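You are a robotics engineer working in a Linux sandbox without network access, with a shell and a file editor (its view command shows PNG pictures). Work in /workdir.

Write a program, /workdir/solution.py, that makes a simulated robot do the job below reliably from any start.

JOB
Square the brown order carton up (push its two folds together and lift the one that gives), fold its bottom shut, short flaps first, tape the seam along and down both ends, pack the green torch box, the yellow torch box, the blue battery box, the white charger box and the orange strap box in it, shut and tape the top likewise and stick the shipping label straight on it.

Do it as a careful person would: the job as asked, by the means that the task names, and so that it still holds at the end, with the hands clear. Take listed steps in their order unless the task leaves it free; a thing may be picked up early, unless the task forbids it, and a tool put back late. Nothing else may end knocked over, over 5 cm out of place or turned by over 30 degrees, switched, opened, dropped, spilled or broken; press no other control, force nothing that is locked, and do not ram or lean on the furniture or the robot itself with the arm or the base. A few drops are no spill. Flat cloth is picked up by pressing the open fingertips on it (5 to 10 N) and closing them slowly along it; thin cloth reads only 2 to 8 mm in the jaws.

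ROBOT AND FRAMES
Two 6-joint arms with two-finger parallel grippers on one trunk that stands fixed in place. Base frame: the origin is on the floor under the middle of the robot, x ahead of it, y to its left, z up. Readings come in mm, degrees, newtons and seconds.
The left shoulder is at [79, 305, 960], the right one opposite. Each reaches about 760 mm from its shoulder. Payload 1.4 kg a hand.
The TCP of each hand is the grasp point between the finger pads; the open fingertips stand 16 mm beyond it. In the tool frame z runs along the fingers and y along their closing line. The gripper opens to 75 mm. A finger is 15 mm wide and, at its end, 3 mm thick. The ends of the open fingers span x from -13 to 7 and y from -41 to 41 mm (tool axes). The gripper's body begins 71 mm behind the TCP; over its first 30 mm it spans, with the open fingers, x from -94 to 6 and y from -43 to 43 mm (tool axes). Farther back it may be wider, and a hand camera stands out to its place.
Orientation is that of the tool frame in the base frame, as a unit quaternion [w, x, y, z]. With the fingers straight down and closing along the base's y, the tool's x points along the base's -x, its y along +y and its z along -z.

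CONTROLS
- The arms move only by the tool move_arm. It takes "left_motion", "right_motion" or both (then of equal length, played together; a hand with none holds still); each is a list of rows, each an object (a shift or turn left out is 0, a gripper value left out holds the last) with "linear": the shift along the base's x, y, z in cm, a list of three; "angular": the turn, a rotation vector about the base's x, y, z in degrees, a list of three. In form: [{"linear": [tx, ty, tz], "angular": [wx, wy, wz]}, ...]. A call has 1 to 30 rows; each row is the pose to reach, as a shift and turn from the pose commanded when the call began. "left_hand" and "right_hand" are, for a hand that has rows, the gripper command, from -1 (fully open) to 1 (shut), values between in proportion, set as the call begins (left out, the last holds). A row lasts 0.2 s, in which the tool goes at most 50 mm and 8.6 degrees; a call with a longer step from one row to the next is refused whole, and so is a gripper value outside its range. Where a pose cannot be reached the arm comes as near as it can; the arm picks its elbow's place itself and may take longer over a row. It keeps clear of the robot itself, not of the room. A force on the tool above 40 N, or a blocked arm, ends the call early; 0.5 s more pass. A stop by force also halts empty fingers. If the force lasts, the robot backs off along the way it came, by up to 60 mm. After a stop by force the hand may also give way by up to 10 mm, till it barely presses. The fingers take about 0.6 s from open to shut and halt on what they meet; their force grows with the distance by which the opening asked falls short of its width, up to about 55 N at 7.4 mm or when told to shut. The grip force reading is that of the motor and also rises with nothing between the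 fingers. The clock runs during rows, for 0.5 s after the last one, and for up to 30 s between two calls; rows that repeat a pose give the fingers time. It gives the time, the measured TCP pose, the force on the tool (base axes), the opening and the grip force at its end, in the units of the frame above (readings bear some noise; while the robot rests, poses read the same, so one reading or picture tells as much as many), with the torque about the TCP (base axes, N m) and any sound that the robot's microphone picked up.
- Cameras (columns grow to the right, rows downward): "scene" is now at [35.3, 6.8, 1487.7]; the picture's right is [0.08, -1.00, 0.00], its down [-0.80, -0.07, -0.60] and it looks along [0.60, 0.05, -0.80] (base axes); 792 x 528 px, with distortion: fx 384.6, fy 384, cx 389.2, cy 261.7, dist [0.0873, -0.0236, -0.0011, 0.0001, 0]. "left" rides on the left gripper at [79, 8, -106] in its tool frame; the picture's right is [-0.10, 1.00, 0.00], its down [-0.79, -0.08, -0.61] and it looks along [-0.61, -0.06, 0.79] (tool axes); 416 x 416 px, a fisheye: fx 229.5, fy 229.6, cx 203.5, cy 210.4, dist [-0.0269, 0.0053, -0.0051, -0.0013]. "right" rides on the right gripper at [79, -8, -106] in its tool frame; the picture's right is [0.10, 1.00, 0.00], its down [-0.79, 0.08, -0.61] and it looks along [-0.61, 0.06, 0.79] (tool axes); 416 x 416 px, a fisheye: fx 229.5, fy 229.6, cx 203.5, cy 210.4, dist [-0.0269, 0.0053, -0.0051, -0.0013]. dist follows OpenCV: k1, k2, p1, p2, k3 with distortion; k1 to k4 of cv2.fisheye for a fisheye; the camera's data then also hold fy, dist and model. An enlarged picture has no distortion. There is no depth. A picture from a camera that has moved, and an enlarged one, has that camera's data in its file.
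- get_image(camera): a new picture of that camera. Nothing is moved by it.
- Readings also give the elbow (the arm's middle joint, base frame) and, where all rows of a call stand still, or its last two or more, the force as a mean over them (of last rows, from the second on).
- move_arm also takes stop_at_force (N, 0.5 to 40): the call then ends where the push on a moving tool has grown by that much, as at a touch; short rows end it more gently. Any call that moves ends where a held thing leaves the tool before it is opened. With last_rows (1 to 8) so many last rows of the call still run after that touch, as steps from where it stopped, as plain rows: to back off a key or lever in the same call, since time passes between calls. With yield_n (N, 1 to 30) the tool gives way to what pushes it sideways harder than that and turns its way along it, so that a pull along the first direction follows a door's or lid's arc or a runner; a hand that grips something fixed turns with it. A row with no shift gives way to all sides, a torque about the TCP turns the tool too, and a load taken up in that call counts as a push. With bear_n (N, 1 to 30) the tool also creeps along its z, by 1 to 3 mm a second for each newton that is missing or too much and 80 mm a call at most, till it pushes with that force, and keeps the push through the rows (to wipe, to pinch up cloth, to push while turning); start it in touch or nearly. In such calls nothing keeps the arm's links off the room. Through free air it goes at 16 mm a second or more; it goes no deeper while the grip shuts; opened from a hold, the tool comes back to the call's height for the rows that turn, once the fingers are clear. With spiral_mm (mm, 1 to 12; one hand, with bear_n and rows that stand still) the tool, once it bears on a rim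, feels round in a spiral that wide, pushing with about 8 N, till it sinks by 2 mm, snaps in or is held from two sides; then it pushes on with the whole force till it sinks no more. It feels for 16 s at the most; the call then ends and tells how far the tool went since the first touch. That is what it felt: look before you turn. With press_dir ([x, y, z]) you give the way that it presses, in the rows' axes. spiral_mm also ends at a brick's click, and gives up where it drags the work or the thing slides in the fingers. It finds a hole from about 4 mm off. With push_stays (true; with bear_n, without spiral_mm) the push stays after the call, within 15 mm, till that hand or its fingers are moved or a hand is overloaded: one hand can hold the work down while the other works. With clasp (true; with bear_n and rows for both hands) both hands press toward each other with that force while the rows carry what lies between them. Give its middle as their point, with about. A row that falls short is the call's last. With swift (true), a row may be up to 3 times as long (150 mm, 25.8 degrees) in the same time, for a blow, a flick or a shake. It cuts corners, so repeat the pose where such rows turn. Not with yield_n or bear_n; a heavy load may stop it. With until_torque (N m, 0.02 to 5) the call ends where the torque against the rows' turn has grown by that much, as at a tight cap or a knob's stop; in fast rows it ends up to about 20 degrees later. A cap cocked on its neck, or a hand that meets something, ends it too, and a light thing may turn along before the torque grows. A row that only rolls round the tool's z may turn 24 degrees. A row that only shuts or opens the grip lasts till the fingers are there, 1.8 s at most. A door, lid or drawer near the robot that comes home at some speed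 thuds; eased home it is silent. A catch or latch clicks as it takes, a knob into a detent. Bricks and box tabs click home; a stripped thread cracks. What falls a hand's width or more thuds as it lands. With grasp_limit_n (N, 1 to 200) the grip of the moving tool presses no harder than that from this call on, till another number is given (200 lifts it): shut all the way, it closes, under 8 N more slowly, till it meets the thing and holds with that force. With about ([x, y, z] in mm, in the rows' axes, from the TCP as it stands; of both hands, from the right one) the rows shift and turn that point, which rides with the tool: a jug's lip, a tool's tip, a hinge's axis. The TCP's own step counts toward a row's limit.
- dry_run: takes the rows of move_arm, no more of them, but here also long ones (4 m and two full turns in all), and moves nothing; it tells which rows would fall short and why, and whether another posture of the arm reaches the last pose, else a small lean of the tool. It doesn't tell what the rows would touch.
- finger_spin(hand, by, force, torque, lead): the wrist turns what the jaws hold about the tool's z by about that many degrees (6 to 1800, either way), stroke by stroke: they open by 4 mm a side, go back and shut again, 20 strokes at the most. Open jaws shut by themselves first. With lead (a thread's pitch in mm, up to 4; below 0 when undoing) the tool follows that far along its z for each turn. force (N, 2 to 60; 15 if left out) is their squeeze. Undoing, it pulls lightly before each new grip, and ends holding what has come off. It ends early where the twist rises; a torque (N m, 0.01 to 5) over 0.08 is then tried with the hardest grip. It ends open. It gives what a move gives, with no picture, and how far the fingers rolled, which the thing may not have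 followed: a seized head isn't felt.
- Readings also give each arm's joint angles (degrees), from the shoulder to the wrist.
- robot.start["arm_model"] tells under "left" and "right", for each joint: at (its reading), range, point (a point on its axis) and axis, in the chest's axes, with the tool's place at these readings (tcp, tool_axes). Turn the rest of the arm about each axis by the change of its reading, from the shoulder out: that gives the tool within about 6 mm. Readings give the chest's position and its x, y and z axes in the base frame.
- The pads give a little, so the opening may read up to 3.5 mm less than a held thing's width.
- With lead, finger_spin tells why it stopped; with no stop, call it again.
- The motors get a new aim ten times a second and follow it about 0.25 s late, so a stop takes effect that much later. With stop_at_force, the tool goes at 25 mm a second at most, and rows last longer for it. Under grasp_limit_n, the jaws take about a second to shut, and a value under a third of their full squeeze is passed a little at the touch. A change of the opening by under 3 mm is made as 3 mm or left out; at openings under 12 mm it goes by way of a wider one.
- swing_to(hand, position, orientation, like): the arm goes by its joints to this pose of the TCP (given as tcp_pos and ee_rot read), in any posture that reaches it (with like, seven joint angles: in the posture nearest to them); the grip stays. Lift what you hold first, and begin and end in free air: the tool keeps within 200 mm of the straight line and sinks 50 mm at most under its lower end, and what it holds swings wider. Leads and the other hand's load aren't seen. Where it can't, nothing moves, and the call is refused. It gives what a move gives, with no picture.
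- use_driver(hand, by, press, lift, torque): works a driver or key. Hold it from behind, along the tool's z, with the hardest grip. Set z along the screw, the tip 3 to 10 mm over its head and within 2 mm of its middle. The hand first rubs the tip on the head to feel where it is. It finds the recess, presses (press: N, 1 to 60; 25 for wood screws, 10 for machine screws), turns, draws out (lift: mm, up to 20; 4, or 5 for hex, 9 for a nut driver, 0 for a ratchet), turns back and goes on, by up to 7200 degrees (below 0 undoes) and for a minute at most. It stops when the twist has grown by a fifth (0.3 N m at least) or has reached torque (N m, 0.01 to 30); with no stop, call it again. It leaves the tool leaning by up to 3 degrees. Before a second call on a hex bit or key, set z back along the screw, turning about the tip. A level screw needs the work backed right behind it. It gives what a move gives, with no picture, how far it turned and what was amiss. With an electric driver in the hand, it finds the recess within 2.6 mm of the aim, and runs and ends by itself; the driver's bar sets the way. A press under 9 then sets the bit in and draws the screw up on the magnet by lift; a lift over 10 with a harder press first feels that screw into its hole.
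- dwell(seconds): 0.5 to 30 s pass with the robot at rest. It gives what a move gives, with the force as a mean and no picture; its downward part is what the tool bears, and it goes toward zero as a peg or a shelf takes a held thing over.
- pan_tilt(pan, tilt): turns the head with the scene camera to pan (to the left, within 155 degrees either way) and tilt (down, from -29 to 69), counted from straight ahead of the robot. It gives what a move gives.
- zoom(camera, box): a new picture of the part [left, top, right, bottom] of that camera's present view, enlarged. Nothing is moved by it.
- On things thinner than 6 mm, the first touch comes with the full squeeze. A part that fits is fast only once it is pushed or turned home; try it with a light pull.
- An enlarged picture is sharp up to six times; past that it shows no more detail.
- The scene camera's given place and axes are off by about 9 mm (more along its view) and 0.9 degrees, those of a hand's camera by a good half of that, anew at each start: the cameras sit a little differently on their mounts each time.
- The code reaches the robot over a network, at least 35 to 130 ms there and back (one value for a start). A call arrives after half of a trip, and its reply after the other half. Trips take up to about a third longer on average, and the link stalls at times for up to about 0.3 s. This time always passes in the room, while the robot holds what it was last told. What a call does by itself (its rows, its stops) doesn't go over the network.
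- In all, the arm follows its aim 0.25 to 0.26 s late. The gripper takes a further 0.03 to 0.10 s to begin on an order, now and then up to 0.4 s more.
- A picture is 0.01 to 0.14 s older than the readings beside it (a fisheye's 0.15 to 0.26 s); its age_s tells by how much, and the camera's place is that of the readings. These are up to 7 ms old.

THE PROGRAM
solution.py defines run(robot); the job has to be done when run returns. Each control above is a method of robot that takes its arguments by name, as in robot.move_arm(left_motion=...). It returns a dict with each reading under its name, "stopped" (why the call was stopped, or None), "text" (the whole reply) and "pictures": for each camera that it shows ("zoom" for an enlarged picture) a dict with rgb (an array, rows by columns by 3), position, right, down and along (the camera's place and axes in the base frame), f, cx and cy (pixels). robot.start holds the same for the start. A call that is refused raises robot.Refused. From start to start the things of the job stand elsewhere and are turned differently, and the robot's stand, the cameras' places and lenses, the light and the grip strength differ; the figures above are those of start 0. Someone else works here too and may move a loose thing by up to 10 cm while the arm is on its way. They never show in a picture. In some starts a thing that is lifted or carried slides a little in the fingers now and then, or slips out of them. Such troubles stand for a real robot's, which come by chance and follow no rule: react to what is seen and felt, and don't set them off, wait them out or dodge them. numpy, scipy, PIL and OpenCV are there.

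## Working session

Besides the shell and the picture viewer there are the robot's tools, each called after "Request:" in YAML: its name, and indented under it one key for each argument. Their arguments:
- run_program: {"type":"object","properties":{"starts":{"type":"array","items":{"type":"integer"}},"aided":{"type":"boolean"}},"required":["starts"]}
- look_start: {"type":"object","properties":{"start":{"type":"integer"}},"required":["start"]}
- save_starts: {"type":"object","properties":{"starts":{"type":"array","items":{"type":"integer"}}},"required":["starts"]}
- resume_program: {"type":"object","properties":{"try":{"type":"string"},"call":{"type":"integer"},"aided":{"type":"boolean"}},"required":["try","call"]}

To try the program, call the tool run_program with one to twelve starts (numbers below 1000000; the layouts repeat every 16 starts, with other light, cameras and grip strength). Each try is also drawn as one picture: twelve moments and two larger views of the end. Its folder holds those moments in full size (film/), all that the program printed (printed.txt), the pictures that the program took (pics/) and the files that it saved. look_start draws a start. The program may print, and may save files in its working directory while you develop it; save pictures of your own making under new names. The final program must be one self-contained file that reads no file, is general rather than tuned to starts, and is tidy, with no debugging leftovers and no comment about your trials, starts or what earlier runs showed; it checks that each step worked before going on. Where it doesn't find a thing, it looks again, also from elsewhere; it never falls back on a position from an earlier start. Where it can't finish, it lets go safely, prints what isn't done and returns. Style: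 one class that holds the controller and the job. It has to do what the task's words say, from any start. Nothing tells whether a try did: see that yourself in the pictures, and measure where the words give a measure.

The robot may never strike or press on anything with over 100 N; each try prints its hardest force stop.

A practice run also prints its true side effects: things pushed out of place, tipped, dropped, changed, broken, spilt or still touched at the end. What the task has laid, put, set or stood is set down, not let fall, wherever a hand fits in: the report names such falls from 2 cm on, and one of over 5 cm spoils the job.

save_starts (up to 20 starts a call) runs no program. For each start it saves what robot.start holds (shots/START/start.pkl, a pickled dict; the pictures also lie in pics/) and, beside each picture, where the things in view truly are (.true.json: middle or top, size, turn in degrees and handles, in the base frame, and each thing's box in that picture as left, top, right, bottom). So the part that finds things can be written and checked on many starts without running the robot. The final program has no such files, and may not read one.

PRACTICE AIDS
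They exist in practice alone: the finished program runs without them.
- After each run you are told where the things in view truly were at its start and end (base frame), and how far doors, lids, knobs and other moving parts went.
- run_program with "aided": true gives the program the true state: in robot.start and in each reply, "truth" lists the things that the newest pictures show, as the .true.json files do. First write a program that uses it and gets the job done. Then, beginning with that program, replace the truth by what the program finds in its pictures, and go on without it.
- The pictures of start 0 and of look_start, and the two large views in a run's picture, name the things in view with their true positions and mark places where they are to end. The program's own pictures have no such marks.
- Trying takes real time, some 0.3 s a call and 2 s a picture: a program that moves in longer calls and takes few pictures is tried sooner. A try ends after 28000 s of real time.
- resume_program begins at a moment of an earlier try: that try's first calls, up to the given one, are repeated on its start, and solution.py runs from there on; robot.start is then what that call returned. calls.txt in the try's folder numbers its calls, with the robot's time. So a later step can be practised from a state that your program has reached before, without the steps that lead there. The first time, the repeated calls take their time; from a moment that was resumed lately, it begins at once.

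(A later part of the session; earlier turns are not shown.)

```bash
cd /workdir; cat dev/ctl.py; cat dev/common.py; cat dev/geo.py; cat dev/mk.py
```

```text
HANDS = ('left', 'right')
class Ctl:
    strict=True
    def __init__(self, robot, state=None):
        self.robot = robot; self.calls = 0; self.truth = {}; self.verbose = True
        self.now = dict(robot.start)
        self.aim = {}
        if state:
            self.__dict__.update(pickle.loads(base64.b64decode(state)))
        else:
            self.note(robot.start)
            self.aim = {h: self.tool(h) for h in HANDS}
    def save(self, tag=None):
        d = {k: v for k, v in self.__dict__.items() if k != 'robot'}
        d['now'] = {k: v for k, v in self.now.items() if k not in ('pictures',)}
        pickle.dump(d, open('state_%d.pkl' % self.calls, 'wb'))
        if tag is not None: print('== STATE', self.calls, tag)
    def note(self, r):
        self.now.update({k: v for k, v in r.items() if k != 'pictures'})
        for t in r.get('truth') or []: self.truth[t['name'].replace('brown order ', '')] = dict(t, call=self.calls)
    def call(self, name, **k):
        self.save(); self.calls += 1
        r = getattr(self.robot, name)(**k); self.note(r)
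        return r
    def tool(self, h):
        w, x, y, z = self.now[h + '_ee_rot']
        return pose(self.now[h + '_tcp_pos'], Rotation.from_quat([x, y, z, w]).as_matrix())
    def joints(self, h): return np.delete(np.array(self.now[h + '_joint angles'], float), 2)
    def force(self, h): return np.array(self.now[h + '_ft_force'], float)
    def width(self, h): return self.now[h + '_grip_width']
    def push(self, h, P=None):
        q = self.joints(h); d = np.radians(ik(h, self.aim[h])[0] - q) * STIFFNESS; axes, pts = joint_axes(h, q)
        J = np.cross(axes, (self.tool(h)[:3, 3] if P is None else P) - pts) / 1000; w = np.array([1, 1, 1, 3, 3, 3.])[:, None]
        return np.linalg.lstsq(J * w, d * w[:, 0], rcond=None)[0]
    def show(self, hands, tag=''):
        for h in hands:
            T, A = self.tool(h), self.aim[h]
            print('#%d %s %s p' % (self.calls, tag, h[0]), T[:3, 3], 'e', T[:3, 3] - A[:3, 3], 'F', self.force(h), 'P', self.push(h),
                  'w', self.width(h), 'q', self.joints(h).round().astype(int))
    def play(self, rows, grip=None, tag='', **opts):
        """rows: {hand: [poses]}"""
        n = len(next(iter(rows.values())))
        for i in range(0, n, 30):
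            k = dict(opts)
            for h, ps in rows.items():
                A = self.aim[h]
                k[h + '_motion'] = [{'linear': ((T[:3, 3] - A[:3, 3]) / 10).tolist(), 'angular': rotvec(T[:3, :3] @ A[:3, :3].T).tolist()} for T in ps[i:i + 30]]
                if grip and h in grip: k[h + '_hand'] = float(np.clip(1 - grip[h] / 37.5, -1, 1))
            r = self.call('move_arm', **k)
            short = [key for key in r if 'out of reach' in key]
            extra = [l for l in r['text'].split('\n') if not any(l.startswith(a) for a in ('clock', 'left_', 'right_', 'chest', 'head', 'left joints', 'right joints'))]
            extra=[l for l in extra if not l.startswith('stops so far')]
            if extra: print('   !', extra)
            if r['stopped'] or short:
                if self.strict: self.save(); raise SystemExit('stopped at call %d'%self.calls)
                for h in rows: self.aim[h] = self.tool(h)
                self.show(rows, tag)
                return False
            for h, ps in rows.items(): self.aim[h] = ps[min(i + 30, n) - 1]
        if self.verbose: self.show(rows, tag)
        return True
    def go(self, left=None, right=None, step=40.0, turn=7.0, rest=1, **opts):
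        ways = {h: (w if isinstance(w, list) else [w]) for h, w in (('left', left), ('right', right)) if w is not None}
        rows = {h: [] for h in ways}; at = {h: self.aim[h] for h in ways}
        for i in range(max(len(w) for w in ways.values())):
            to = {h: w[min(i, len(w) - 1)] for h, w in ways.items()}
            n = max(1, int(np.ceil(max(max(gap(at[h], to[h])[0] / step, gap(at[h], to[h])[1] / turn) for h in ways) - 1e-6)))
            for h in ways: rows[h] += [blend(at[h], to[h], (j + 1) / n) for j in range(n)]
            at = to
        for h in ways:
            rows[h] += [rows[h][-1]] * rest
            m = min(ik(h, T)[1] for T in rows[h])
            if m < 1: print('   margin', h, m)
        return self.play(rows, **opts)
    def arc(self, h, T, start=None, step=35.0, turn=6.5):
        """poses along a straight line in joint space"""
        A = self.aim[h] if start is None else start
        a = ik(h, A)[0]; b = ik(h, T)[0] if np.ndim(T) == 2 else np.array(T, float)
        ps = [fk(h, a + (b - a) * t) for t in np.linspace(0, 1, 21)]
        n = max(1, int(np.ceil(20 * max(max(gap(p, q)[0] / step, gap(p, q)[1] / turn) for p, q in zip(ps, ps[1:])))))
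        return [fk(h, a + (b - a) * (i + 1) / n) for i in range(n)]
    def grip(self, left=None, right=None, rest=4, **opts):
        g = {h: w for h, w in (('left', left), ('right', right)) if w is not None}
        return self.play({h: [self.aim[h]] * rest for h in g}, grip=g, **opts)
    def look(self, camera='scene'):
        p = self.call('get_image', camera=camera)['pictures'][camera]
        if camera == 'scene': self.head = {k: v for k, v in p.items() if k != 'rgb'}
        print('#%d picture %s' % (self.calls, camera))
        return p
    def close_up(self, P, radius, tag=''):
        cam = self.head; u, v = project(cam, P); w = max(66, radius * cam['f'] / np.dot(np.array(P) - cam['position'], cam['along']))
        u = np.clip(u, w, 792 - w); v = np.clip(v, w * 2 / 3, 528 - w * 2 / 3)
        p = self.call('zoom', camera='scene', box=[int(u - w), int(v - w * 2 / 3), int(u + w), int(v + w * 2 / 3)])['pictures']['zoom']
        if self.verbose: print('#%d zoom %s' % (self.calls, tag))
        return p
    def zoom(self, camera, box):
        p = self.call('zoom', camera=camera, box=box)['pictures']['zoom']; print('#%d zoom %s' % (self.calls, camera)); return p
    def tell(self, *words):
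        for n, t in self.truth.items():
            if t['call'] == self.calls and any(w in n for w in words):
                print('     T', n, {k: v for k, v in t.items() if k not in ('name', 'call', 'moves', 'shut_open', 'box')})
    def angles(self):
        print('     A', ', '.join('%s %g' % (''.join(w[0] if w != 'back' else 'k' for w in n.split()[1:]), t['now']) for n, t in sorted(self.truth.items()) if t['call'] == self.calls and 'now' in t),
              [(t.get('centre', t.get('top')), t.get('yaw'), t.get('tilt'), t['size']) for n, t in self.truth.items() if t['call'] == self.calls and n in ('carton',)])
PARK={h:fk(h,[-45,0,88,80,90,-20]) for h in HANDS}
def tip_pose(tip,R,y=0.0,x=-3.0): return pose(np.asarray(tip)-R@vec(x,y,16),R)
def settle(c,h,T,n=2,tol=1.0,axes=(1,1,1)):
    for _ in range(n):
        e=(T[:3,3]-c.tool(h)[:3,3])*np.array(axes)
        if np.linalg.norm(e)<tol: break
        c.go(**{h:shifted(c.aim[h],e)},rest=2)
ROLLER=vec(141.5,-50.5,0)
def gunpose(P,t,delta,n=-Z):
    g=n*np.cos(np.radians(delta))-t*np.sin(np.radians(delta)); gz=unit(np.cross(g,-t*np.cos(np.radians(delta))-n*np.sin(np.radians(delta)))); R=np.column_stack([g,np.cross(gz,g),gz])
    return pose(P-R@ROLLER,R)
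def hand_cam(c,h):
    T=c.tool(h); s=SIDE[h]; R=T[:3,:3]
    return dict(position=apply(T,[79,8*s,-106]),right=R@unit([-0.1*s,1,0]),down=R@unit([-0.79,-0.08*s,-0.61]),along=R@unit([-0.61,-0.06*s,0.79]),f=229.5,cx=203.5,cy=210.4,model='fisheye',dist=[-0.0269,0.0053,-0.0051,-0.0013])
def hand_zoom(c,h,P,radius,tag=''):
    cam=hand_cam(c,h); u,v=project(cam,P); w=np.clip(radius*229.5/np.linalg.norm(P-cam['position']),35,200)
    u=np.clip(u,w,416-w); v=np.clip(v,w,416-w)
    return c.zoom(h,[int(u-w),int(v-w),int(u+w),int(v+w)])
def carton_frame(c):
    ins=c.truth['carton inside']; yaw=(ins['yaw']+180)%180-90
    C=pose(vec(*ins['top'][:2],740),rot(Z,yaw)); return shifted(C,C[:3,0]*42)
def clasp_pose(h,W,phi=55,half=127,off=(0,0,0)):
    s=SIDE[h]; f=np.radians(phi); R=frame([np.cos(f),-s*np.sin(f),0],[-np.sin(f),-s*np.cos(f),0])
    return W@pose(vec(0,s*half,0)+off-R@vec(7,0,16),R)
def tips(c,h): return apply(c.tool(h),[7,0,16])
def body(c):
    """centre and axes of the wall box from truth (x: bottom->top, y: right->left, z: front->back)"""
    t=c.truth; return {n[7:]:(t[n].get('centre'),t[n].get('now')) for n in t if t[n]['call']==c.calls and (n.endswith('wall') or n=='carton')}
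def clasped(W,F,phi=55,gap=0,half=127):
    out={}
    for h in HANDS:
        s=SIDE[h]; T=clasp_pose(h,W,phi,half+gap)
        out[h]=loaded(h,T,(-s*F*W[:3,1]+Z*0.6*(F>0),apply(T,[7,0,16])))
    return out
def seq(ps): return {h:[p[h] for p in ps] for h in HANDS}
def square(c,yc=0):
    c.go(left=c.arc('left',PARK['left']),right=c.arc('right',PARK['right']),grip={'left':0,'right':0})
    c.look()
    C=carton_frame(c); RC=C[:3,:3]; mid=apply(C,[0,-120,60]); lean=rot(Y,-20); shift=(yc-C[1,3])/RC[1,1]
    def both(F,a,t=None,tl=None,dy=0,down=0,up=10,d=12):
        if t is None: t=np.interp(a,[30,55,100,125],[8,0,-15,-20]); tl=np.interp(a,[30,55,100,125],[20,30,50,62])
        fold=vec(0,dy-127-180*np.cos(np.radians(a)),4+180*np.sin(np.radians(a))); u=unit(vec(0,dy+127,4)-fold); R=rot(X,t)@lean@frame(-Z,-X)
        T=C@pose(fold+R@vec(-4,-5,d-16),R)
        tip=apply(C,[0,dy+129,up]); L1=tip_pose(tip,RC@rot(X,-tl)@lean@frame(-Z,-X),x=6)
        return dict(left=loaded('left',L1,(RC@(-F*u*vec(1,1,0.3)+vec(0,0,-down)),tip)),right=loaded('right',T,(RC@(F*u+vec(0,0,0.6 if a>2 else -1)),apply(C,fold))))
    low=lambda F,a,t,tl,down=2.5: both(F,a,t,tl,0,down,0,9)
    def see(tag):
        c.close_up(mid*vec(1,0.3,1),350); t=c.truth; print('>>',tag,t['carton left wall']['now'],t['carton back wall']['now'],end='; ')
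    b=low(0,2,8,8,0); L0=shifted(b['left'],RC@vec(0,18,0)); R0=shifted(b['right'],RC@vec(0,-16,0))
    c.go(left=c.arc('left',shifted(L0,vec(0,0,80))),right=c.arc('right',shifted(R0,vec(0,0,80))))
    c.go(left=[shifted(L0,vec(0,0,20)),shifted(L0,vec(0,0,-2))],right=[shifted(R0,vec(0,0,20)),shifted(R0,vec(0,0,-2))],step=10,rest=2)
    c.go(**low(8,2,8,10),step=8,rest=2)
    c.go(**seq([low(8,8,10,12),low(10,22,12,20)]),step=8,rest=1)
    for F in (18,22,26,30):
        ok=c.go(**low(F,22,12,20),step=8,rest=3); see(F)
        if not ok or c.truth['carton back wall']['now']<172: break
    c.go(**low(6,28,10,20),step=12,rest=2)
    c.go(**seq([both(4,45,up=0),both(4,55,up=7),both(4,70,dy=shift/2,up=7),both(4,85,dy=shift),both(4,100,dy=shift),both(4,115,dy=shift),both(4,127,dy=shift)]),step=10,rest=2); c.call('dwell',seconds=10); see('over')
    c.go(**seq([both(0,a,dy=shift) for a in (110,95,80,65)]),step=15,rest=2); see('back')
    c.go(left=shifted(c.aim['left'],vec(0,30,60)),right=shifted(c.aim['right'],vec(0,-40,20)),rest=2); see('free')
def away(c):
    c.save(); c.robot.pan_tilt(pan=150,tilt=-29)
def pinch_pose(h,W,p,depth=30,half=125,e=0,yaw=0):
    f=np.radians(p); R=rot(Z,-SIDE[h]*yaw)@frame([np.cos(f),0,-np.sin(f)],[-np.sin(f),0,-np.cos(f)])
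    return W@pose(vec(-138+depth,SIDE[h]*half,e),R)
def face_pose(h,W,phi=25,half=128,w=75):
    s=SIDE[h]; f=np.radians(phi); R=frame([np.cos(f),-s*np.sin(f),0],[0,0,-1])
    tip=vec(0,s*half,0); side=np.sign(R[:,1]@vec(0,-s,0))
    return W@pose(tip-R@vec(1,side*(w/2+3),16),R), apply(W,tip)
def faced(W,F,phi=25,gap=0,half=127,w=75):
    out={}
    for h in HANDS:
        T,tip=face_pose(h,W,phi,half+gap,w)
        out[h]=loaded(h,T,(-SIDE[h]*F*W[:3,1]+Z*0.6*(F>0),tip))
    return out
def flaps(c,end='bottom'):
    t=c.truth; return {n.split()[1]:t[n]['now'] for n in t if n.endswith(end+' flap') and t[n]['call']==c.calls}
def strad(C,tip,rho,w=55,psi=22,chi=13):
    R=rot(Z,chi)@rot(X,psi)@rot(Y,rho)@frame(-Y,-Z)
    return C@pose(tip-R@vec(5,np.sign(R[0,1])*(w/2+2),16),R)
def on_flap(a,r,off=5):
    """inward and upward distance from the crease of a point on the outer face"""
    f=np.radians(a); return r*np.sin(f)-off*np.cos(f), r*np.cos(f)+off*np.sin(f)
def end_pose(h,C,tip,psi,chi=10,rho=0,across=0):
    """hand pointing in over the carton's end; tip is the point `across` mm from the jaws' middle toward the far side"""
    s=SIDE[h]; R=rot(Z,s*chi)@rot(X,s*psi)@rot(Y,rho)@frame(-s*Y,-Z)
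    return C@pose(tip-R@vec(5,s*across,16),R)
def normal(a,inward): return inward*np.cos(np.radians(a))-Z*np.sin(np.radians(a))
class Shut:
    def __init__(s,C): s.C=C; s.R=C[:3,:3]
    def hold(s,a,F=0):
        u,v=on_flap(a,55); tip=vec(25,u-125,v)
        return loaded('right',end_pose('right',s.C,tip,np.interp(a,[0,60],[25,45])),(s.R@normal(a,Y)*F,apply(s.C,tip)))
    def strad(s,a,F=0,rho=0,G=0):
        u,v=on_flap(a,47); tip=vec(np.interp(a,[0,75],[-62,-48])+min(rho,40)/8,125-u,v); T=end_pose('left',s.C,tip,15+rho/30,6-rho/25,rho,26); n=s.R@normal(rho/2,X)*G
        return loaded('left',T,(s.R@normal(a,-Y)*F-n*vec(1,1,0),apply(s.C,tip)),(n,apply(T,[-5,-24,10])))
    def far(s,a,F=0):
        u,v=on_flap(a,72,8); tip=vec(90-u,np.interp(a,[30,80],[-75,-55]),v)
        return loaded('right',end_pose('right',s.C,tip,np.interp(a,[0,60],[25,45]),np.interp(a,[0,60],[10,0])),(s.R@normal(a,-X)*F,apply(s.C,tip)))
    def near(s,a,F=0,G=0,y=60):
        u,v=on_flap(a,np.interp(a,[20,80],[76,62]),7); tip=vec(u-90,y,v); T=end_pose('left',s.C,tip,np.interp(a,[0,60],[35,40]),0,0,-28.5)
        return loaded('left',T,(s.R@normal(a+15,X)*F,apply(s.C,tip)),(-Z*G,apply(s.C,tip+57*X)))
def standing(c,z):
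    t=c.truth['carton']; R=rot(Z,t['yaw']%180-90); p=vec(*t['centre'][:2],z)+R[:,0]*91.5
    if t['call']!=c.calls: print('STALE')
    return pose(p,R)
def shut(c,z,see):
    see('begin'); S=Shut(standing(c,z)); Y_=S.R[:,1]
    c.go(left=c.arc('left',shifted(S.strad(-20),Y_*45+Z*10)),right=c.arc('right',shifted(S.hold(-20),-Y_*20)),grip={'left':48,'right':0})
    c.go(left=[S.strad(a,F) for a,F in ((-20,0),(0,0),(25,2),(50,4),(75,5),(94,6))],right=[S.hold(a,F) for a,F in ((-20,0),(0,0),(25,2),(50,4),(75,5),(97,5.5))],step=12); see('flat')
    c.go(left=[S.strad(96,6,rho,G) for rho,G in ((30,1),(50,3),(65,4),(80,4.5),(100,4.5))],step=10,turn=5); see('rolled')
    S0=S; S=Shut(standing(c,z))
    c.go(right=[S0.hold(80),shifted(S0.hold(80),Z*60-Y_*100),shifted(S.far(-20),-Y_*85),S.far(-20)],step=25)
    c.go(right=[S.far(a,F) for a,F in ((0,0),(25,2.5),(45,4.3),(70,4.3),(90,13))],step=12); see('far')
    c.go(left=[S0.strad(92,0,70),S0.strad(88,0,40),shifted(S0.strad(88,0,5),Z*15)],step=12,grip={'left':57}); see('out')
    S1=S; S=Shut(standing(c,z))
    c.go(left=[S.near(8)]+[S.near(a,F,G) for a,F,G in ((15,0,0),(30,1.5,0),(45,3,0),(70,4.5,0),(85,5,0),(90,7,7))],step=12); see('near')
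    c.go(right=[S1.far(90),shifted(S1.far(90),Z*70-Y_*60)],step=20); see('held')
NORMAL=pose([-52,-17,-6],rot(Y,-15)@frame(-Z,-X))
def reverse(g=-20): return pose([-52,-17,-6],rot(Y,g)@frame(-Z,X))
def gun_truth(c):
    g=c.truth['red tape gun']; return pose(g['centre'],rot(Z,g['yaw']))
def take(c,T,w=60):
    c.go(right=c.arc('right',shifted(T,Z*80)),grip={'right':w})
    c.go(right=shifted(T,Z*35),rest=2); e=shifted(T,Z*35)[:3,3]-c.tool('right')[:3,3]
    c.go(right=shifted(T,e),step=15,rest=2); c.grip(right=0,rest=5)
def carried(G,H): return loaded('right',G@H,(Z*4.5,apply(G,[12,0,0])))
def seam_point(s,half=128.3,r=12):
    """roller centre, inward normal for arc length s from the seam's middle"""
    a=abs(s); g=np.sign(s) or 1; q=r*np.pi/2
    if a<=half: return vec(0,s,r),-Z
    f=min(a-half,q)/r
    return vec(0,g*(half+r*np.sin(f)),r*np.cos(f)-max(0,a-half-q)),-vec(0,g*np.sin(f),np.cos(f))
def taping(C,H,s,d,F=0,off=0,pull=0):
    P,n=seam_point(s); G=C@gunpose(P-n*off,Y,d); t=np.cross(X,n)
    return loaded('right',G@H,(Z*4.5,apply(G,[12,0,0])),(C[:3,:3]@(n*F+t*pull),apply(G,ROLLER)))
def viewing(h,P,eye,dist=None,pitch=-22):
    """tool pose whose hand camera sits at eye and sees P above the fingers"""
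    best=None
    for roll in range(-180,180,10):
        d=unit(np.asarray(P,float)-eye); a=rot(Y,-pitch)@unit([-0.61,-0.06*SIDE[h],0.79])
        R=rot(d,roll)@frame(d,[0.3,0.2,1])@frame(a,X).T; T=pose(eye-R@vec(79,8*SIDE[h],-106),R); m=min(ik(h,T)[1],25)+R[2,0]*10
        if best is None or m>best[0]: best=(m,T)
    return best[1]
# dev-only dense collision model
def _hand_points(w):
    P=[]; L=[]
    def add(name,p): p=np.array(p,float).reshape(-1,3); P.append(p); L.extend([name]*len(p))
    for s in (1,-1):
        for z in np.arange(16,-68,-4.0):
            back=np.interp(z,[-68,-55,-38,16],[-93,-93,-50,-5]); t=np.interp(z,[-68,-55,-15,16],[24,24,6,3])
            xs=np.linspace(back,7,max(3,int((7-back)/5)))
            add('tip' if z>0 else 'finger',[[x,s*(w/2+y),z] for x in xs for y in (0,t)])
    def box(name,lo,hi,st=6):
        g=[np.linspace(a,b,max(2,int((b-a)/st)+1)) for a,b in zip(lo,hi)]; p=np.stack(np.meshgrid(*g,indexing='ij'),-1).reshape(-1,3)
        add(name,p[((p==lo)|(p==hi)).any(1)])
    box('rail',[-94,-43,-95],[6,43,-71]); box('camera',[70,-23,-133],[100,23,-103]); box('bracket',[-16,-12,-124],[70,12,-112]); box('cube',[-105,-15,-128],[-72,15,-98])
    add('motor',[[-44+30*np.cos(a),30*np.sin(a),z] for a in np.arange(0,6.28,0.25) for z in np.arange(-95,-200,-7)])
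    return np.vstack(P),np.array(L)
_HP={}
def hand_cloud(h,T,w):
    k=int(round(w))
    if k not in _HP: _HP[k]=_hand_points(k)
    P,L=_HP[k]; P=apply(T,P); q=ik(h,T)[0]; pts,_=chain(h,q); ax,_=joint_axes(h,q)
    ring=np.array([[np.cos(a),np.sin(a)] for a in np.arange(0,6.28,0.4)])
    def tube(a,b,r):
        F=frame(b-a,[0.3,0.5,0.8]); return np.vstack([a+(b-a)*t+r*ring@F[:,:2].T for t in np.linspace(0,1,max(2,int(np.linalg.norm(b-a)/10)))])
    j5=tube(pts[3]-ax[4]*95*(-SIDE[h]),pts[3]+ax[4]*30*(-SIDE[h]),32); link=tube(pts[2],pts[3],35); j4=tube(pts[2]-ax[3]*40,pts[2]+ax[3]*40,35); fore=tube(pts[1],pts[2],45)
    ex=[('j5',j5),('link',link),('j4',j4),('fore',fore)]
    return np.vstack([P]+[p for _,p in ex]),np.concatenate([L]+[[n]*len(p) for n,p in ex])
def box_dist(P,T,half):
    d=np.abs(apply(inv(T),P))-half
    return np.linalg.norm(np.maximum(d,0),axis=1)+np.minimum(d.max(1),0)
def carton_boxes(C,near=0,far=0,left=0,right=0,height=186):
    """C at the crease plane"""
    o={'body':(C@pose([0,0,-height/2]),vec(92,127,height/2))}
    for n,a,turn,d,half in (('near',near,0,90,123),('far',far,180,90,123),('left',left,-90,125,87),('right',right,90,125,87)):
        if a is None: continue
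        o[n]=(C@pose([0,0,0],rot(Z,turn))@pose([-d,0,2 if half>100 else 0],rot(Y,a))@pose([0,0,45]),vec(2,half,45))
    return o
def clearance(h,T,w,obs,skip=()):
    P,L=hand_cloud(h,T,w); out=[]
    for n,(B,half) in obs.items():
        d=box_dist(P,B,half)
        for a,b in skip:
            if b==n: d=np.where(L==a,999,d)
        i=d.argmin(); out.append((round(float(d[i])),str(L[i]),n))
    i=P[:,2].argmin(); out.append((round(float(P[i,2]-740)),str(L[i]),'table'))
    return sorted(out)
from scipy.spatial import cKDTree
def _gun():
    a=np.arange(0,6.28,0.15); P=[[35+r*np.cos(t),8.5+r*np.sin(t),z] for t in a for r,z in ((54,-27),(54,-12),(54,0),(54,12),(54,27),(30,29),(30,-29))]
    P+=[[x,y,z] for x in np.arange(-153,-20,7) for y in (-32,-17,-2) for z in (-14,0,14)]
    P+=[[141.5+12*np.cos(t),-50.5+12*np.sin(t),z] for t in a[::4] for z in (-27,-12,0,12,27)]
    P+=[[x,np.interp(x,[30,141],[-46,-62]),z] for x in np.arange(30,141,8) for z in (-27,0,27)]+[[x,np.interp(x,[80,128.5],[-10,-25]),z] for x in np.arange(80,130,8) for z in (-27,0,27)]
    return np.array(P)
GUN=_gun()
def capsules(h,T,w=10):
    """coarse arm: list of (name,a,b,r)"""
    q=ik(h,T)[0]; pts,_=chain(h,q); ax,_=joint_axes(h,q); s=-SIDE[h]
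    R=rot(Z,s*q[0])@rot(Y,q[1]+q[2]); k=pts[1]+R@vec(-60,0,0)
    return [('upper',pts[0],pts[1],38),('elbow',pts[1],k,42),('fore',k,pts[2],38),('j4',pts[2]-ax[3]*15,pts[2]+ax[3]*15,36),('link',pts[2],pts[3],30),('j5',pts[3]-ax[4]*65*s,pts[3],33),
      ('motor',apply(T,[-44,0,-170]),apply(T,[-44,0,-95]),31),('rail',apply(T,[-20,-20,-80]),apply(T,[-20,20,-80]),27),('rail',apply(T,[-68,-20,-80]),apply(T,[-68,20,-80]),27),
      ('finger',apply(T,[-60,0,-60]),apply(T,[-10,0,-5]),w/2+14),('finger',apply(T,[-10,0,-60]),apply(T,[0,0,8]),w/2+12),('cube',apply(T,[-90,0,-112]),apply(T,[-90,0,-113]),22),
      ('cam',apply(T,[85,8*SIDE[h],-118]),apply(T,[86,8*SIDE[h],-118]),24),('bracket',apply(T,[0,0,-118]),apply(T,[85,8*SIDE[h],-118]),10)]
def gun_caps(G):
    return [('handle',apply(G,[-140,-17,0]),apply(G,[-20,-17,0]),17),('roll',apply(G,[35,8.5,0]),apply(G,[36,8.5,0]),58),('nose',apply(G,[70,-30,0]),apply(G,[130,-45,0]),32)]
def beads(caps):
    P=[];R=[];N=[]
    for n,a,b,r in caps:
        k=max(2,int(np.linalg.norm(b-a)/18)+1); P.append(np.linspace(a,b,k)); R+=[r]*k; N+=[n]*k
    return np.vstack(P),np.array(R),N
def apart(A,B):
    d=np.linalg.norm(A[0][:,None]-B[0][None],axis=2)-A[1][:,None]-B[1][None]; i,j=np.unravel_index(d.argmin(),d.shape)
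    return round(float(d[i,j])),A[2][i],B[2][j]
import sys, base64, os
# usage: mk.py exp.py [state.pkl]
d=os.path.dirname(os.path.abspath(__file__))
src=''.join(open(os.path.join(d,f)).read()+'\n' for f in ('kin.py','ctl.py'))
if os.path.exists(d+'/common.py'): src+=open(d+'/common.py').read()+'\n'
st='None'
if len(sys.argv)>2: st=repr(base64.b64encode(open(sys.argv[2],'rb').read()).decode())
src+='STATE = '+st+'\n'+open(sys.argv[1]).read()
open('/workdir/solution.py','w').write(src)
compile(src,'s','exec')
```

```bash
cd /workdir; for f in 10 14 19 22 23 24 29 30; do echo "#### e$f"; cat dev/e$f.py; done; cat tmp/cal.py; cat dev/util.py dev/all.py dev/sheet.py
```

```text
#### e10
def run(robot):
    c=Ctl(robot,STATE); c.verbose=False
    C=pose([413,77,740],rot(Z,-11)); RC=C[:3,:3]; mid=apply(C,[0,-120,60]); lean=rot(Y,-20)
    def both(F,inc,t,tl,down=2.5,up=0,d=9):
        a=np.radians(inc); fold=vec(0,127-434*np.cos(a),4+434*np.sin(a)); u=unit(vec(0,127,4)-fold); R=rot(X,t)@lean@frame(-Z,-X)
        T=C@pose(fold+R@vec(-4,-5,d-16),R)
        tip=apply(C,[0,129,up]); L1=tip_pose(tip,RC@rot(X,-tl)@lean@frame(-Z,-X),x=6)
        return dict(left=loaded('left',L1,(RC@(-F*u*vec(1,1,0.3)+vec(0,0,-down)),tip)),right=loaded('right',T,(RC@(F*u+vec(0,0,0.6)),apply(C,fold))))
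    def see():
        c.close_up(mid,350); t=c.truth; return t['carton left wall']['now'],t['carton back wall']['centre'][2]
    for inc,t,tl in ((9,-20,20),(9,-12,20),(9,-20,35),(9,-20,5),(5,-15,20),(9,-30,20),(9,-5,20)):
        c.go(**seq([both(3,4,5,15),both(3,0.7,8,15)]),step=8,rest=3); c.go(**seq([both(5,0.7,8,15),both(5,4,8,15),both(5,inc,t,tl)]),step=8,rest=1); print((inc,t,tl),see(),end=': ')
        for F in (8,11,14,17,20,24):
            c.go(**both(F,inc,t,tl),step=8,rest=1); s=see(); print(F,s,end=' ')
            if s[0]>4: break
        print()
#### e14
def run(robot):
    c=Ctl(robot,STATE); c.verbose=False
    P=vec(405.1,2.4,834); W=lambda P,p,yaw=5: pose(P,rot(Z,yaw)@rot(Y,p)); F=6; p0=25
    def see(t):
        c.close_up(vec(400,0,900),300); b=body(c); k=c.truth['carton left wall']; ax=k['axis']
        print('>>',c.calls,t,b.get('left wall'),b.get('right wall'),'pitch %.0f yaw %.0f'%(np.degrees(np.arctan2(ax[2],np.hypot(ax[0],ax[1]))),np.degrees(np.arctan2(-ax[1],-ax[0]))),c.push('left'),c.push('right'))
    g=faced(W(P+vec(0,0,40),p0+20),0,gap=30)
    c.go(left=c.arc('left',g['left']),right=c.arc('right',g['right']),grip={'left':75,'right':75})
    c.go(**faced(W(P,p0),0,gap=8),step=15,rest=1)
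    c.go(**faced(W(P,p0),F),step=8,rest=2); see('clasp')
    P=vec(385,0,834+85)
    c.go(**faced(W(P,p0,0),F),step=15,rest=1); see('up')
    for p in (15,45,70,88): c.go(**faced(W(P,p0+p,0),F),step=10,turn=5,rest=1); see(p)
    c.go(**faced(W(vec(385,0,880),p0+90,0),F),step=8,turn=5,rest=2); see('down')
    c.go(**faced(W(vec(385,0,880),p0+90,0),0,gap=20),step=8,turn=5,rest=2); see('free')
    c.save()
#### e19
def run(robot):
    c=Ctl(robot,STATE); c.verbose=False
    C=pose([379,-3,927],rot(Z,2)); RC=C[:3,:3]
    def see(t):
        c.close_up(vec(380,0,930),260); b=body(c); print('>>',c.calls,t,sorted(flaps(c).items()),b.get('left wall'),b.get(''),c.truth['carton']['yaw'],c.push('left'),c.push('right'))
    c.go(left=shifted(c.aim['left'],vec(0,90,50)),right=shifted(c.aim['right'],vec(0,-90,40)))
    shut(c,927,see); c.save('shut')
    G=gun_truth(c); B=pose([416,-350,777],rot(Z,7))
    take(c,G@NORMAL); G2=B@pose([-85,-30,0],rot(Z,-90))
    c.go(right=[carried(shifted(G,Z*115),NORMAL)],step=15); c.go(right=[carried(shifted(G2,Z*115),NORMAL)])
    c.go(right=[carried(shifted(G2,Z*10),NORMAL),shifted(G2@NORMAL,-Z*2)],step=10,rest=2); c.grip(right=60)
    c.go(right=shifted(c.aim['right'],Z*90)); c.close_up(G2[:3,3],250); print(G2[:3,3]); c.tell('gun')
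    g=c.truth['red tape gun']; yaw=g['yaw'] if g['yaw']<0 else g['yaw']-180
    G=pose(g['centre'],rot(Z,yaw)); H=reverse()
    take(c,G@H); c.close_up(G[:3,3],250); c.tell('gun'); print(c.width('right'))
    c.go(right=carried(shifted(G,Z*120),H),step=15); c.close_up(G[:3,3],250); c.tell('gun')
    c.save(); print(c.calls)
#### e22
def near(C,a,F=0,G=0,y=60,w=40):
    u,v=on_flap(a,np.interp(a,[20,80],[74,69]),7); tip=vec(u-90,y,v); T=end_pose('left',C,tip,np.interp(a,[0,60],[35,40]),0,0,-w/2-1)
    return loaded('left',T,(C[:3,:3]@normal(a,X)*F,apply(C,tip)),(-Z*G,apply(C,tip+(w+2)*X)))
def run(robot):
    c=Ctl(robot,STATE); c.verbose=False
    C=standing(c,927); S1=Shut(pose([302+91.4,-2-4.8,927],rot(Z,-3)))
    def see(t):
        c.close_up(vec(380,0,930),220); b=body(c); T=inv(standing(c,927))@c.tool('left'); w=c.width('left')/2+1
        print('>>',c.calls,t,sorted(flaps(c).items()),b.get(''),c.truth['carton']['yaw'],apply(T,[5,-w,16]),apply(T,[5,w,16]),c.push('left'),c.joints('left'))
    c.go(left=near(C,8,w=57),step=12); see('start')
    c.go(left=[near(C,a,F) for a,F in ((15,0),(30,2))],step=12,grip={'left':40}); see('30')
    c.go(left=[near(C,a,F) for a,F in ((50,5.5),)],step=12); see('50')
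    c.go(left=[near(C,a,F) for a,F in ((70,6),)],step=12); see('70')
    c.go(left=[near(C,a,F,G) for a,F,G in ((85,6.3,0),(90,7,1))],step=12); see('90')
    c.go(left=near(C,90,8,8),step=12); see('press')
    c.go(right=[S1.far(90),shifted(S1.far(90),Z*70-Y*60)],step=20); see('held')
    c.save()
#### e23
def run(robot):
    c=Ctl(robot,STATE); c.verbose=False
    c.look(); G=gun_truth(c); B=pose([416,-350,777],rot(Z,7))
    take(c,G@NORMAL); G2=B@pose([-85,-30,0],rot(Z,-90))
    c.go(right=[carried(shifted(G,Z*115),NORMAL)],step=15); c.go(right=[carried(shifted(G2,Z*115),NORMAL)])
    c.go(right=[carried(shifted(G2,Z*10),NORMAL),shifted(G2@NORMAL,-Z*2)],step=10,rest=2); c.grip(right=60)
    c.go(right=shifted(c.aim['right'],Z*90)); c.close_up(G2[:3,3],250)
    g=c.truth['red tape gun']; yaw=g['yaw'] if g['yaw']<0 else g['yaw']-180
    G=pose(g['centre'],rot(Z,yaw)); H=reverse(8)
    take(c,G@H); c.close_up(G[:3,3],250); c.tell('gun'); print(c.width('right'), inv(G)@c.tool('right'))
    c.go(right=carried(shifted(G,Z*120),H),step=15); c.save('lifted')
    C=pose([384.5+6,-4.5,929],rot(Z,-3)); at=lambda *a,**k: taping(C,H,*a,**k)
    def see(t,P=None,r=200):
        G=c.tool('right')@inv(H); Q=apply(G,ROLLER); c.close_up(vec(383,-60,940) if P is None else P,r); b=body(c); g=c.truth['red tape gun']
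        print('>>',c.calls,t,'roller',apply(inv(C),Q),'gun',G[:3,3],g['centre'],g['yaw'],g['tilt'],sorted(flaps(c).items())[:2],b.get(''),c.push('right',Q)-Z*4.5,c.joints('right'))
    def on(y,z,d,F):
        G=C@gunpose(vec(0,y,z),Y,d)
        return loaded('right',G@H,(Z*4.5,apply(G,[12,0,0])),(C[:3,:3]@vec(*F),apply(G,ROLLER)))
    a=at(-200,-10,off=50)
    c.go(right=c.arc('right',shifted(a,vec(0,-30,60)))); c.go(right=a,step=20); see('near')
    c.go(right=[at(-200,-10),at(-200,-10,6)],step=8,rest=4); see('on wall')
    c.go(right=[at(s,-10,6) for s in (-170,-150)],step=8); see('edge')
    c.go(right=[on(-137,7,-10,(0,4,-1)),on(-127,12,-10,(0,3,-2))],step=8); see('over')
    c.go(right=[on(-115,12,-8,(0,2,-4))],step=8); see('-115')
    c.go(right=[on(-90,12,-5,(0,2,-6))],step=8); see('-90')
    c.go(right=[on(-50,12,0,(0,2,-7))],step=8); see('-50')
    c.go(right=[on(0,12,0,(0,2,-7))],step=8); see('0')
    c.save()
#### e24
def run(robot):
    c=Ctl(robot,STATE); c.verbose=False; H=reverse(8)
    C=pose([384.5+6,-4.5,929],rot(Z,-3))
    def see(t,P=None,r=200):
        G=c.tool('right')@inv(H); Q=apply(G,ROLLER); c.close_up(vec(383,40,940) if P is None else P,r); b=body(c); g=c.truth['red tape gun']
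        print('>>',c.calls,t,'roller',apply(inv(C),Q),sorted(flaps(c).items())[:2],b.get(''),b.get('left wall'),c.push('right',Q)-Z*4.5,c.joints('right'))
    def on(y,z,d,F):
        G=C@gunpose(vec(0,y,z),Y,d)
        return loaded('right',G@H,(Z*4.5,apply(G,[12,0,0])),(C[:3,:3]@vec(*F),apply(G,ROLLER)))
    c.go(right=[on(25,12,0,(0,0,-7))],step=8); see('25')
    T=c.tool('left')
    c.go(left=[T,shifted(T,vec(0,10,25))],step=10,grip={'left':46}); see('lift')
    V=pose([300,440,960],frame([0.1,-0.25,-1],[-0.4,0.9,0])); c.go(left=shifted(T,vec(0,100,40))); c.go(left=c.arc('left',V)); see('away'); hand_zoom(c,'left',vec(385,125,920),170)
    c.go(right=[on(70,12,15,(0,0,-6))],step=8); see('70')
    c.go(right=[on(115,12,30,(0,0,-5))],step=8); see('115'); hand_zoom(c,'left',vec(385,125,920),170)
    c.go(right=[on(130,11,35,(0,0,-2)),on(141,2,38,(0,0,0))],step=8); see('edge'); hand_zoom(c,'left',vec(385,125,920),170)
    c.go(right=[on(140,-25,40,(0,-1,0))],step=8); see('-25'); hand_zoom(c,'left',vec(385,125,920),170)
    c.go(right=[on(140,-55,40,(0,-1,0))],step=8); see('-55'); hand_zoom(c,'left',vec(385,125,920),170)
    c.save()
#### e29
H=reverse(8); C=pose([384.5+4,-4.5,929],rot(Z,-3))
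def gun_at(y,z,d,yo=0): return C@pose([0,y,z],rot(Z,yo)@rot(Y,-3))@gunpose(vec(0,0,0),Y,d)
def on(y,z,d,F=(0,0,0),yo=11.5):
    G=gun_at(y,z,d,yo)
    return loaded('right',G@H,(Z*4.5,apply(G,[12,0,0])),(C[:3,:3]@vec(*F),apply(G,ROLLER)))
az,tilt,roll=-7.3,38,28
PIN=tip_pose(apply(C,[-25,30,0]),frame(rot(Z,az)@rot(Y,-tilt)@-Z,rot(Z,az)@rot(Y,-tilt)@rot(Z,roll)@-X))
def run(robot):
    c=Ctl(robot,STATE); c.verbose=False
    def see(t,P=None,r=250):
        G=c.tool('right')@inv(H); Q=apply(G,ROLLER); c.close_up(vec(360,100,930) if P is None else P,r); b=body(c)
        print('>>',c.calls,t,'roller',apply(inv(C),Q),b.get(''),c.truth['carton']['yaw'],b.get('left wall'),c.force('right'),c.force('left'))
    c.go(right=on(128,12,61,(0,0,-3)),step=8,turn=4); see('end')
    c.go(left=c.arc('left',[46,-5,85,30,112,60])); c.go(left=c.arc('left',shifted(PIN,Z*25)),grip={'left':0}); c.go(left=[PIN,loaded('left',PIN,(-Z*8,apply(PIN,[0,0,16])))],step=8); see('pinned')
    c.go(right=[on(137,8,61,(0,-1,-1)),on(142,-5,61,(0,-2,0))],step=8); see('edge')
    c.go(right=[on(142,-10,61,(0,-4.5,0))],step=8); see('-10')
    for z in (-25,-40,-55,-70): c.go(right=[on(142,z,61,(0,-4.5,0))],step=8); see(z)
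    c.save()
#### e30
H=reverse(8); C=pose([384.5+4,-4.5,929],rot(Z,-3))
def gun_at(y,z,d,yo=0): return C@pose([0,y,z],rot(Z,yo)@rot(Y,-3))@gunpose(vec(0,0,0),Y,d)
def on(y,z,d,F=(0,0,0),yo=11.5):
    G=gun_at(y,z,d,yo)
    return loaded('right',G@H,(Z*4.5,apply(G,[12,0,0])),(C[:3,:3]@vec(*F),apply(G,ROLLER)))
az,tilt,roll=-7.3,38,28
PIN=tip_pose(apply(C,[-25,30,0]),frame(rot(Z,az)@rot(Y,-tilt)@-Z,rot(Z,az)@rot(Y,-tilt)@rot(Z,roll)@-X))
def run(robot):
    c=Ctl(robot,STATE); c.verbose=False
    def see(t,P=None,r=250):
        G=c.tool('right')@inv(H); Q=apply(G,ROLLER); c.close_up(vec(360,100,930) if P is None else P,r); b=body(c)
        print('>>',c.calls,t,'roller',apply(inv(C),Q),b.get(''),c.truth['carton']['yaw'],b.get('left wall'),c.force('right'),c.force('left'))
    c.go(right=[on(138,12,61,(0,0,-4)),on(150,10,61,(0,0,-1)),on(152,-5,61,(0,0,0))],step=8); see('edge')
    c.go(right=[on(148,-22,61,(0,0,0))],step=8); see('-22')
    c.go(right=[on(142,-22,61,(0,-5,0))],step=8); see('press')
    for z in (-35,-50,-65,-80): c.go(right=[on(142,z,61,(0,-5,0))],step=8); see(z)
    c.save()
import sys; sys.path.insert(0,'dev')
from util import *
from scipy.optimize import least_squares
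def mounted(cam,e):
    R=np.column_stack([cam['right'],cam['down'],cam['along']]); R2=R@from_rotvec(e[3:])
    return dict(cam,position=cam['position']+R@e[:3],right=R2[:,0],down=R2[:,1],along=R2[:,2])
xs=np.arange(1000,200,-1.5); ys=np.arange(750,-650,-1.5)
GRID=np.stack(list(np.meshgrid(xs,ys,indexing='ij'))+[np.full((len(xs),len(ys)),746.)],-1)
def flat(cam):
    uv=project(cam,GRID).astype(np.float32); g=cv2.cvtColor(cam['rgb'],cv2.COLOR_RGB2GRAY).astype(np.float32)
    im=cv2.remap(g,uv[...,0],uv[...,1],cv2.INTER_CUBIC,borderMode=cv2.BORDER_REPLICATE)
    d=GRID-cam['position']; front=(d@cam['along'])/np.linalg.norm(d,axis=-1)>0.5
    ok=front&(uv[...,0]>12)&(uv[...,0]<780)&(uv[...,1]>12)&(uv[...,1]<516)
    im=np.log(cv2.GaussianBlur(im,(0,0),1.2).clip(0)+10); im=np.clip(128+250*(im-cv2.GaussianBlur(im,(0,0),10)),0,255).astype(np.uint8)
    return im,cv2.erode(ok.astype(np.uint8),np.ones((21,21)))
def calibrate(cams,rounds=2):
    e=np.zeros(6)
    for _ in range(rounds):
        now=[mounted(c,e) for c in cams]; F=[flat(c) for c in now]; pairs=[]
        for i in range(len(cams)):
            for j in range(i):
                p=cv2.goodFeaturesToTrack(F[i][0],400,0.02,8,mask=F[i][1]&F[j][1])
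                if p is None: continue
                k=dict(winSize=(19,19),maxLevel=2); q,s,_=cv2.calcOpticalFlowPyrLK(F[i][0],F[j][0],p,None,**k); b,s2,_=cv2.calcOpticalFlowPyrLK(F[j][0],F[i][0],q,None,**k)
                ok=(s[:,0]>0)&(s2[:,0]>0)&(np.linalg.norm(b-p,axis=-1)[:,0]<0.4)
                W=lambda p:np.column_stack([xs[0]-1.5*p[ok,0,1],ys[0]-1.5*p[ok,0,0],np.full(ok.sum(),746.)])
                pairs.append((i,j,project(now[i],W(p)),project(now[j],W(q))))
        def res(e):
            now=[mounted(c,e) for c in cams]; out=[e/vec(6,6,9,.6,.6,.6)*0.5]
            for i,j,a,b in pairs: out.append((on_plane(now[i],a,746)-on_plane(now[j],b,746))[:,:2].ravel())
            return np.concatenate(out)
        for fs in (2,0.5): e=least_squares(res,e,loss='cauchy',f_scale=fs,x_scale=vec(5,5,5,.5,.5,.5)).x
        r=res(e)
    return e,len(r)//2,np.median(np.abs(r))
if __name__=='__main__':
    np.set_printoptions(precision=2)
    for run in ('072_start4','072_start7'):
        L=lambda n:load('runs/%s/pics/%03d_scene.png'%(run,n))
        for ids in ((4,6,8,10,12,14,16),(4,10,14),(4,6,8,10),(4,10,12,14)):
            e,n,m=calibrate([L(i) for i in ids]); print(run,ids,e,n,round(m,2))
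        e=calibrate([L(i) for i in (4,6,8,10,12,14,16)])[0]; np.save('tmp/e_%s.npy'%run,e)
import sys; sys.path.insert(0,'/workdir/dev')
from kin import *
import glob
def load(path):
    c=json.load(open(path[:-4]+'.json')); c={k:(np.array(v) if isinstance(v,list) else v) for k,v in c.items()}
    c['rgb']=cv2.imread(path)[:,:,::-1].copy(); return c
def ortho(cam,T,xr,yr,res=0.25):
    """picture of plane z=0 of frame T: x up, y left"""
    xs=np.arange(xr[1],xr[0],-res); ys=np.arange(yr[1],yr[0],-res)
    P=np.stack(list(np.meshgrid(xs,ys,indexing='ij'))+[np.zeros((len(xs),len(ys)))],-1)
    uv=project(cam,apply(T,P)).astype(np.float32)
    return cv2.remap(cam['rgb'],uv[...,0],uv[...,1],cv2.INTER_CUBIC)
def grid(im,xr,yr,res,step=20):
    im=im.copy()
    for x in range(int(np.ceil(xr[0]/step))*step,int(xr[1]),step):
        v=int((xr[1]-x)/res); im[v:v+1,::3]=(0,255,0); cv2.putText(im,str(x),(0,v),0,0.4,(255,255,0))
    for y in range(int(np.ceil(yr[0]/step))*step,int(yr[1]),step):
        u=int((yr[1]-y)/res); im[::3,u:u+1]=(0,255,0); cv2.putText(im,str(y),(u,10),0,0.4,(255,255,0))
    return im
def put(im,name='/workdir/tmp/s.png'): cv2.imwrite(name,np.ascontiguousarray(im[:,:,::-1]))
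exec(''.join(open('/workdir/dev/%s.py'%n).read()+'\n' for n in ('kin','ctl','common','geo','util') if n!='util'))
import sys,glob,cv2,numpy as np
# usage: sheet.py run [cols] [width] [ids...]
run=sorted(glob.glob('/workdir/runs/%s*'%sys.argv[1]))[-1] if sys.argv[1]!='last' else sorted(glob.glob('/workdir/runs/*'))[-1]
cols=int(sys.argv[2]) if len(sys.argv)>2 else 3; W=int(sys.argv[3]) if len(sys.argv)>3 else 500
fs=sorted(glob.glob(run+'/pics/*.png'),key=lambda f:int(f.split('/')[-1].split('_')[0]))
num=lambda f:int(f.split('/')[-1].split('_')[0])
if len(sys.argv)>4:
    keep=[]
    for a in sys.argv[4:]:
        if '-' in a: lo,hi=map(int,a.split('-')); keep+=[f for f in fs if lo<=num(f)<=hi]
        else: keep+=[f for f in fs if num(f)==int(a)]
    fs=keep
else: fs=[f for f in fs if num(f)>0]
H=W*2//3; ims=[]
for f in fs:
    im=cv2.imread(f); s=min(W/im.shape[1],H/im.shape[0]); im=cv2.resize(im,None,fx=s,fy=s,interpolation=cv2.INTER_AREA)
    c=np.zeros((H,W,3),np.uint8); c[:im.shape[0],:im.shape[1]]=im[:H,:W]
    cv2.putText(c,f.split('/')[-1][:-4],(3,14),0,0.5,(0,255,255),1); ims.append(c)
while len(ims)%cols: ims.append(np.zeros((H,W,3),np.uint8))
cv2.imwrite('/workdir/tmp/s.png',np.vstack([np.hstack(ims[i:i+cols]) for i in range(0,len(ims),cols)]))
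print(run,len(fs))
```

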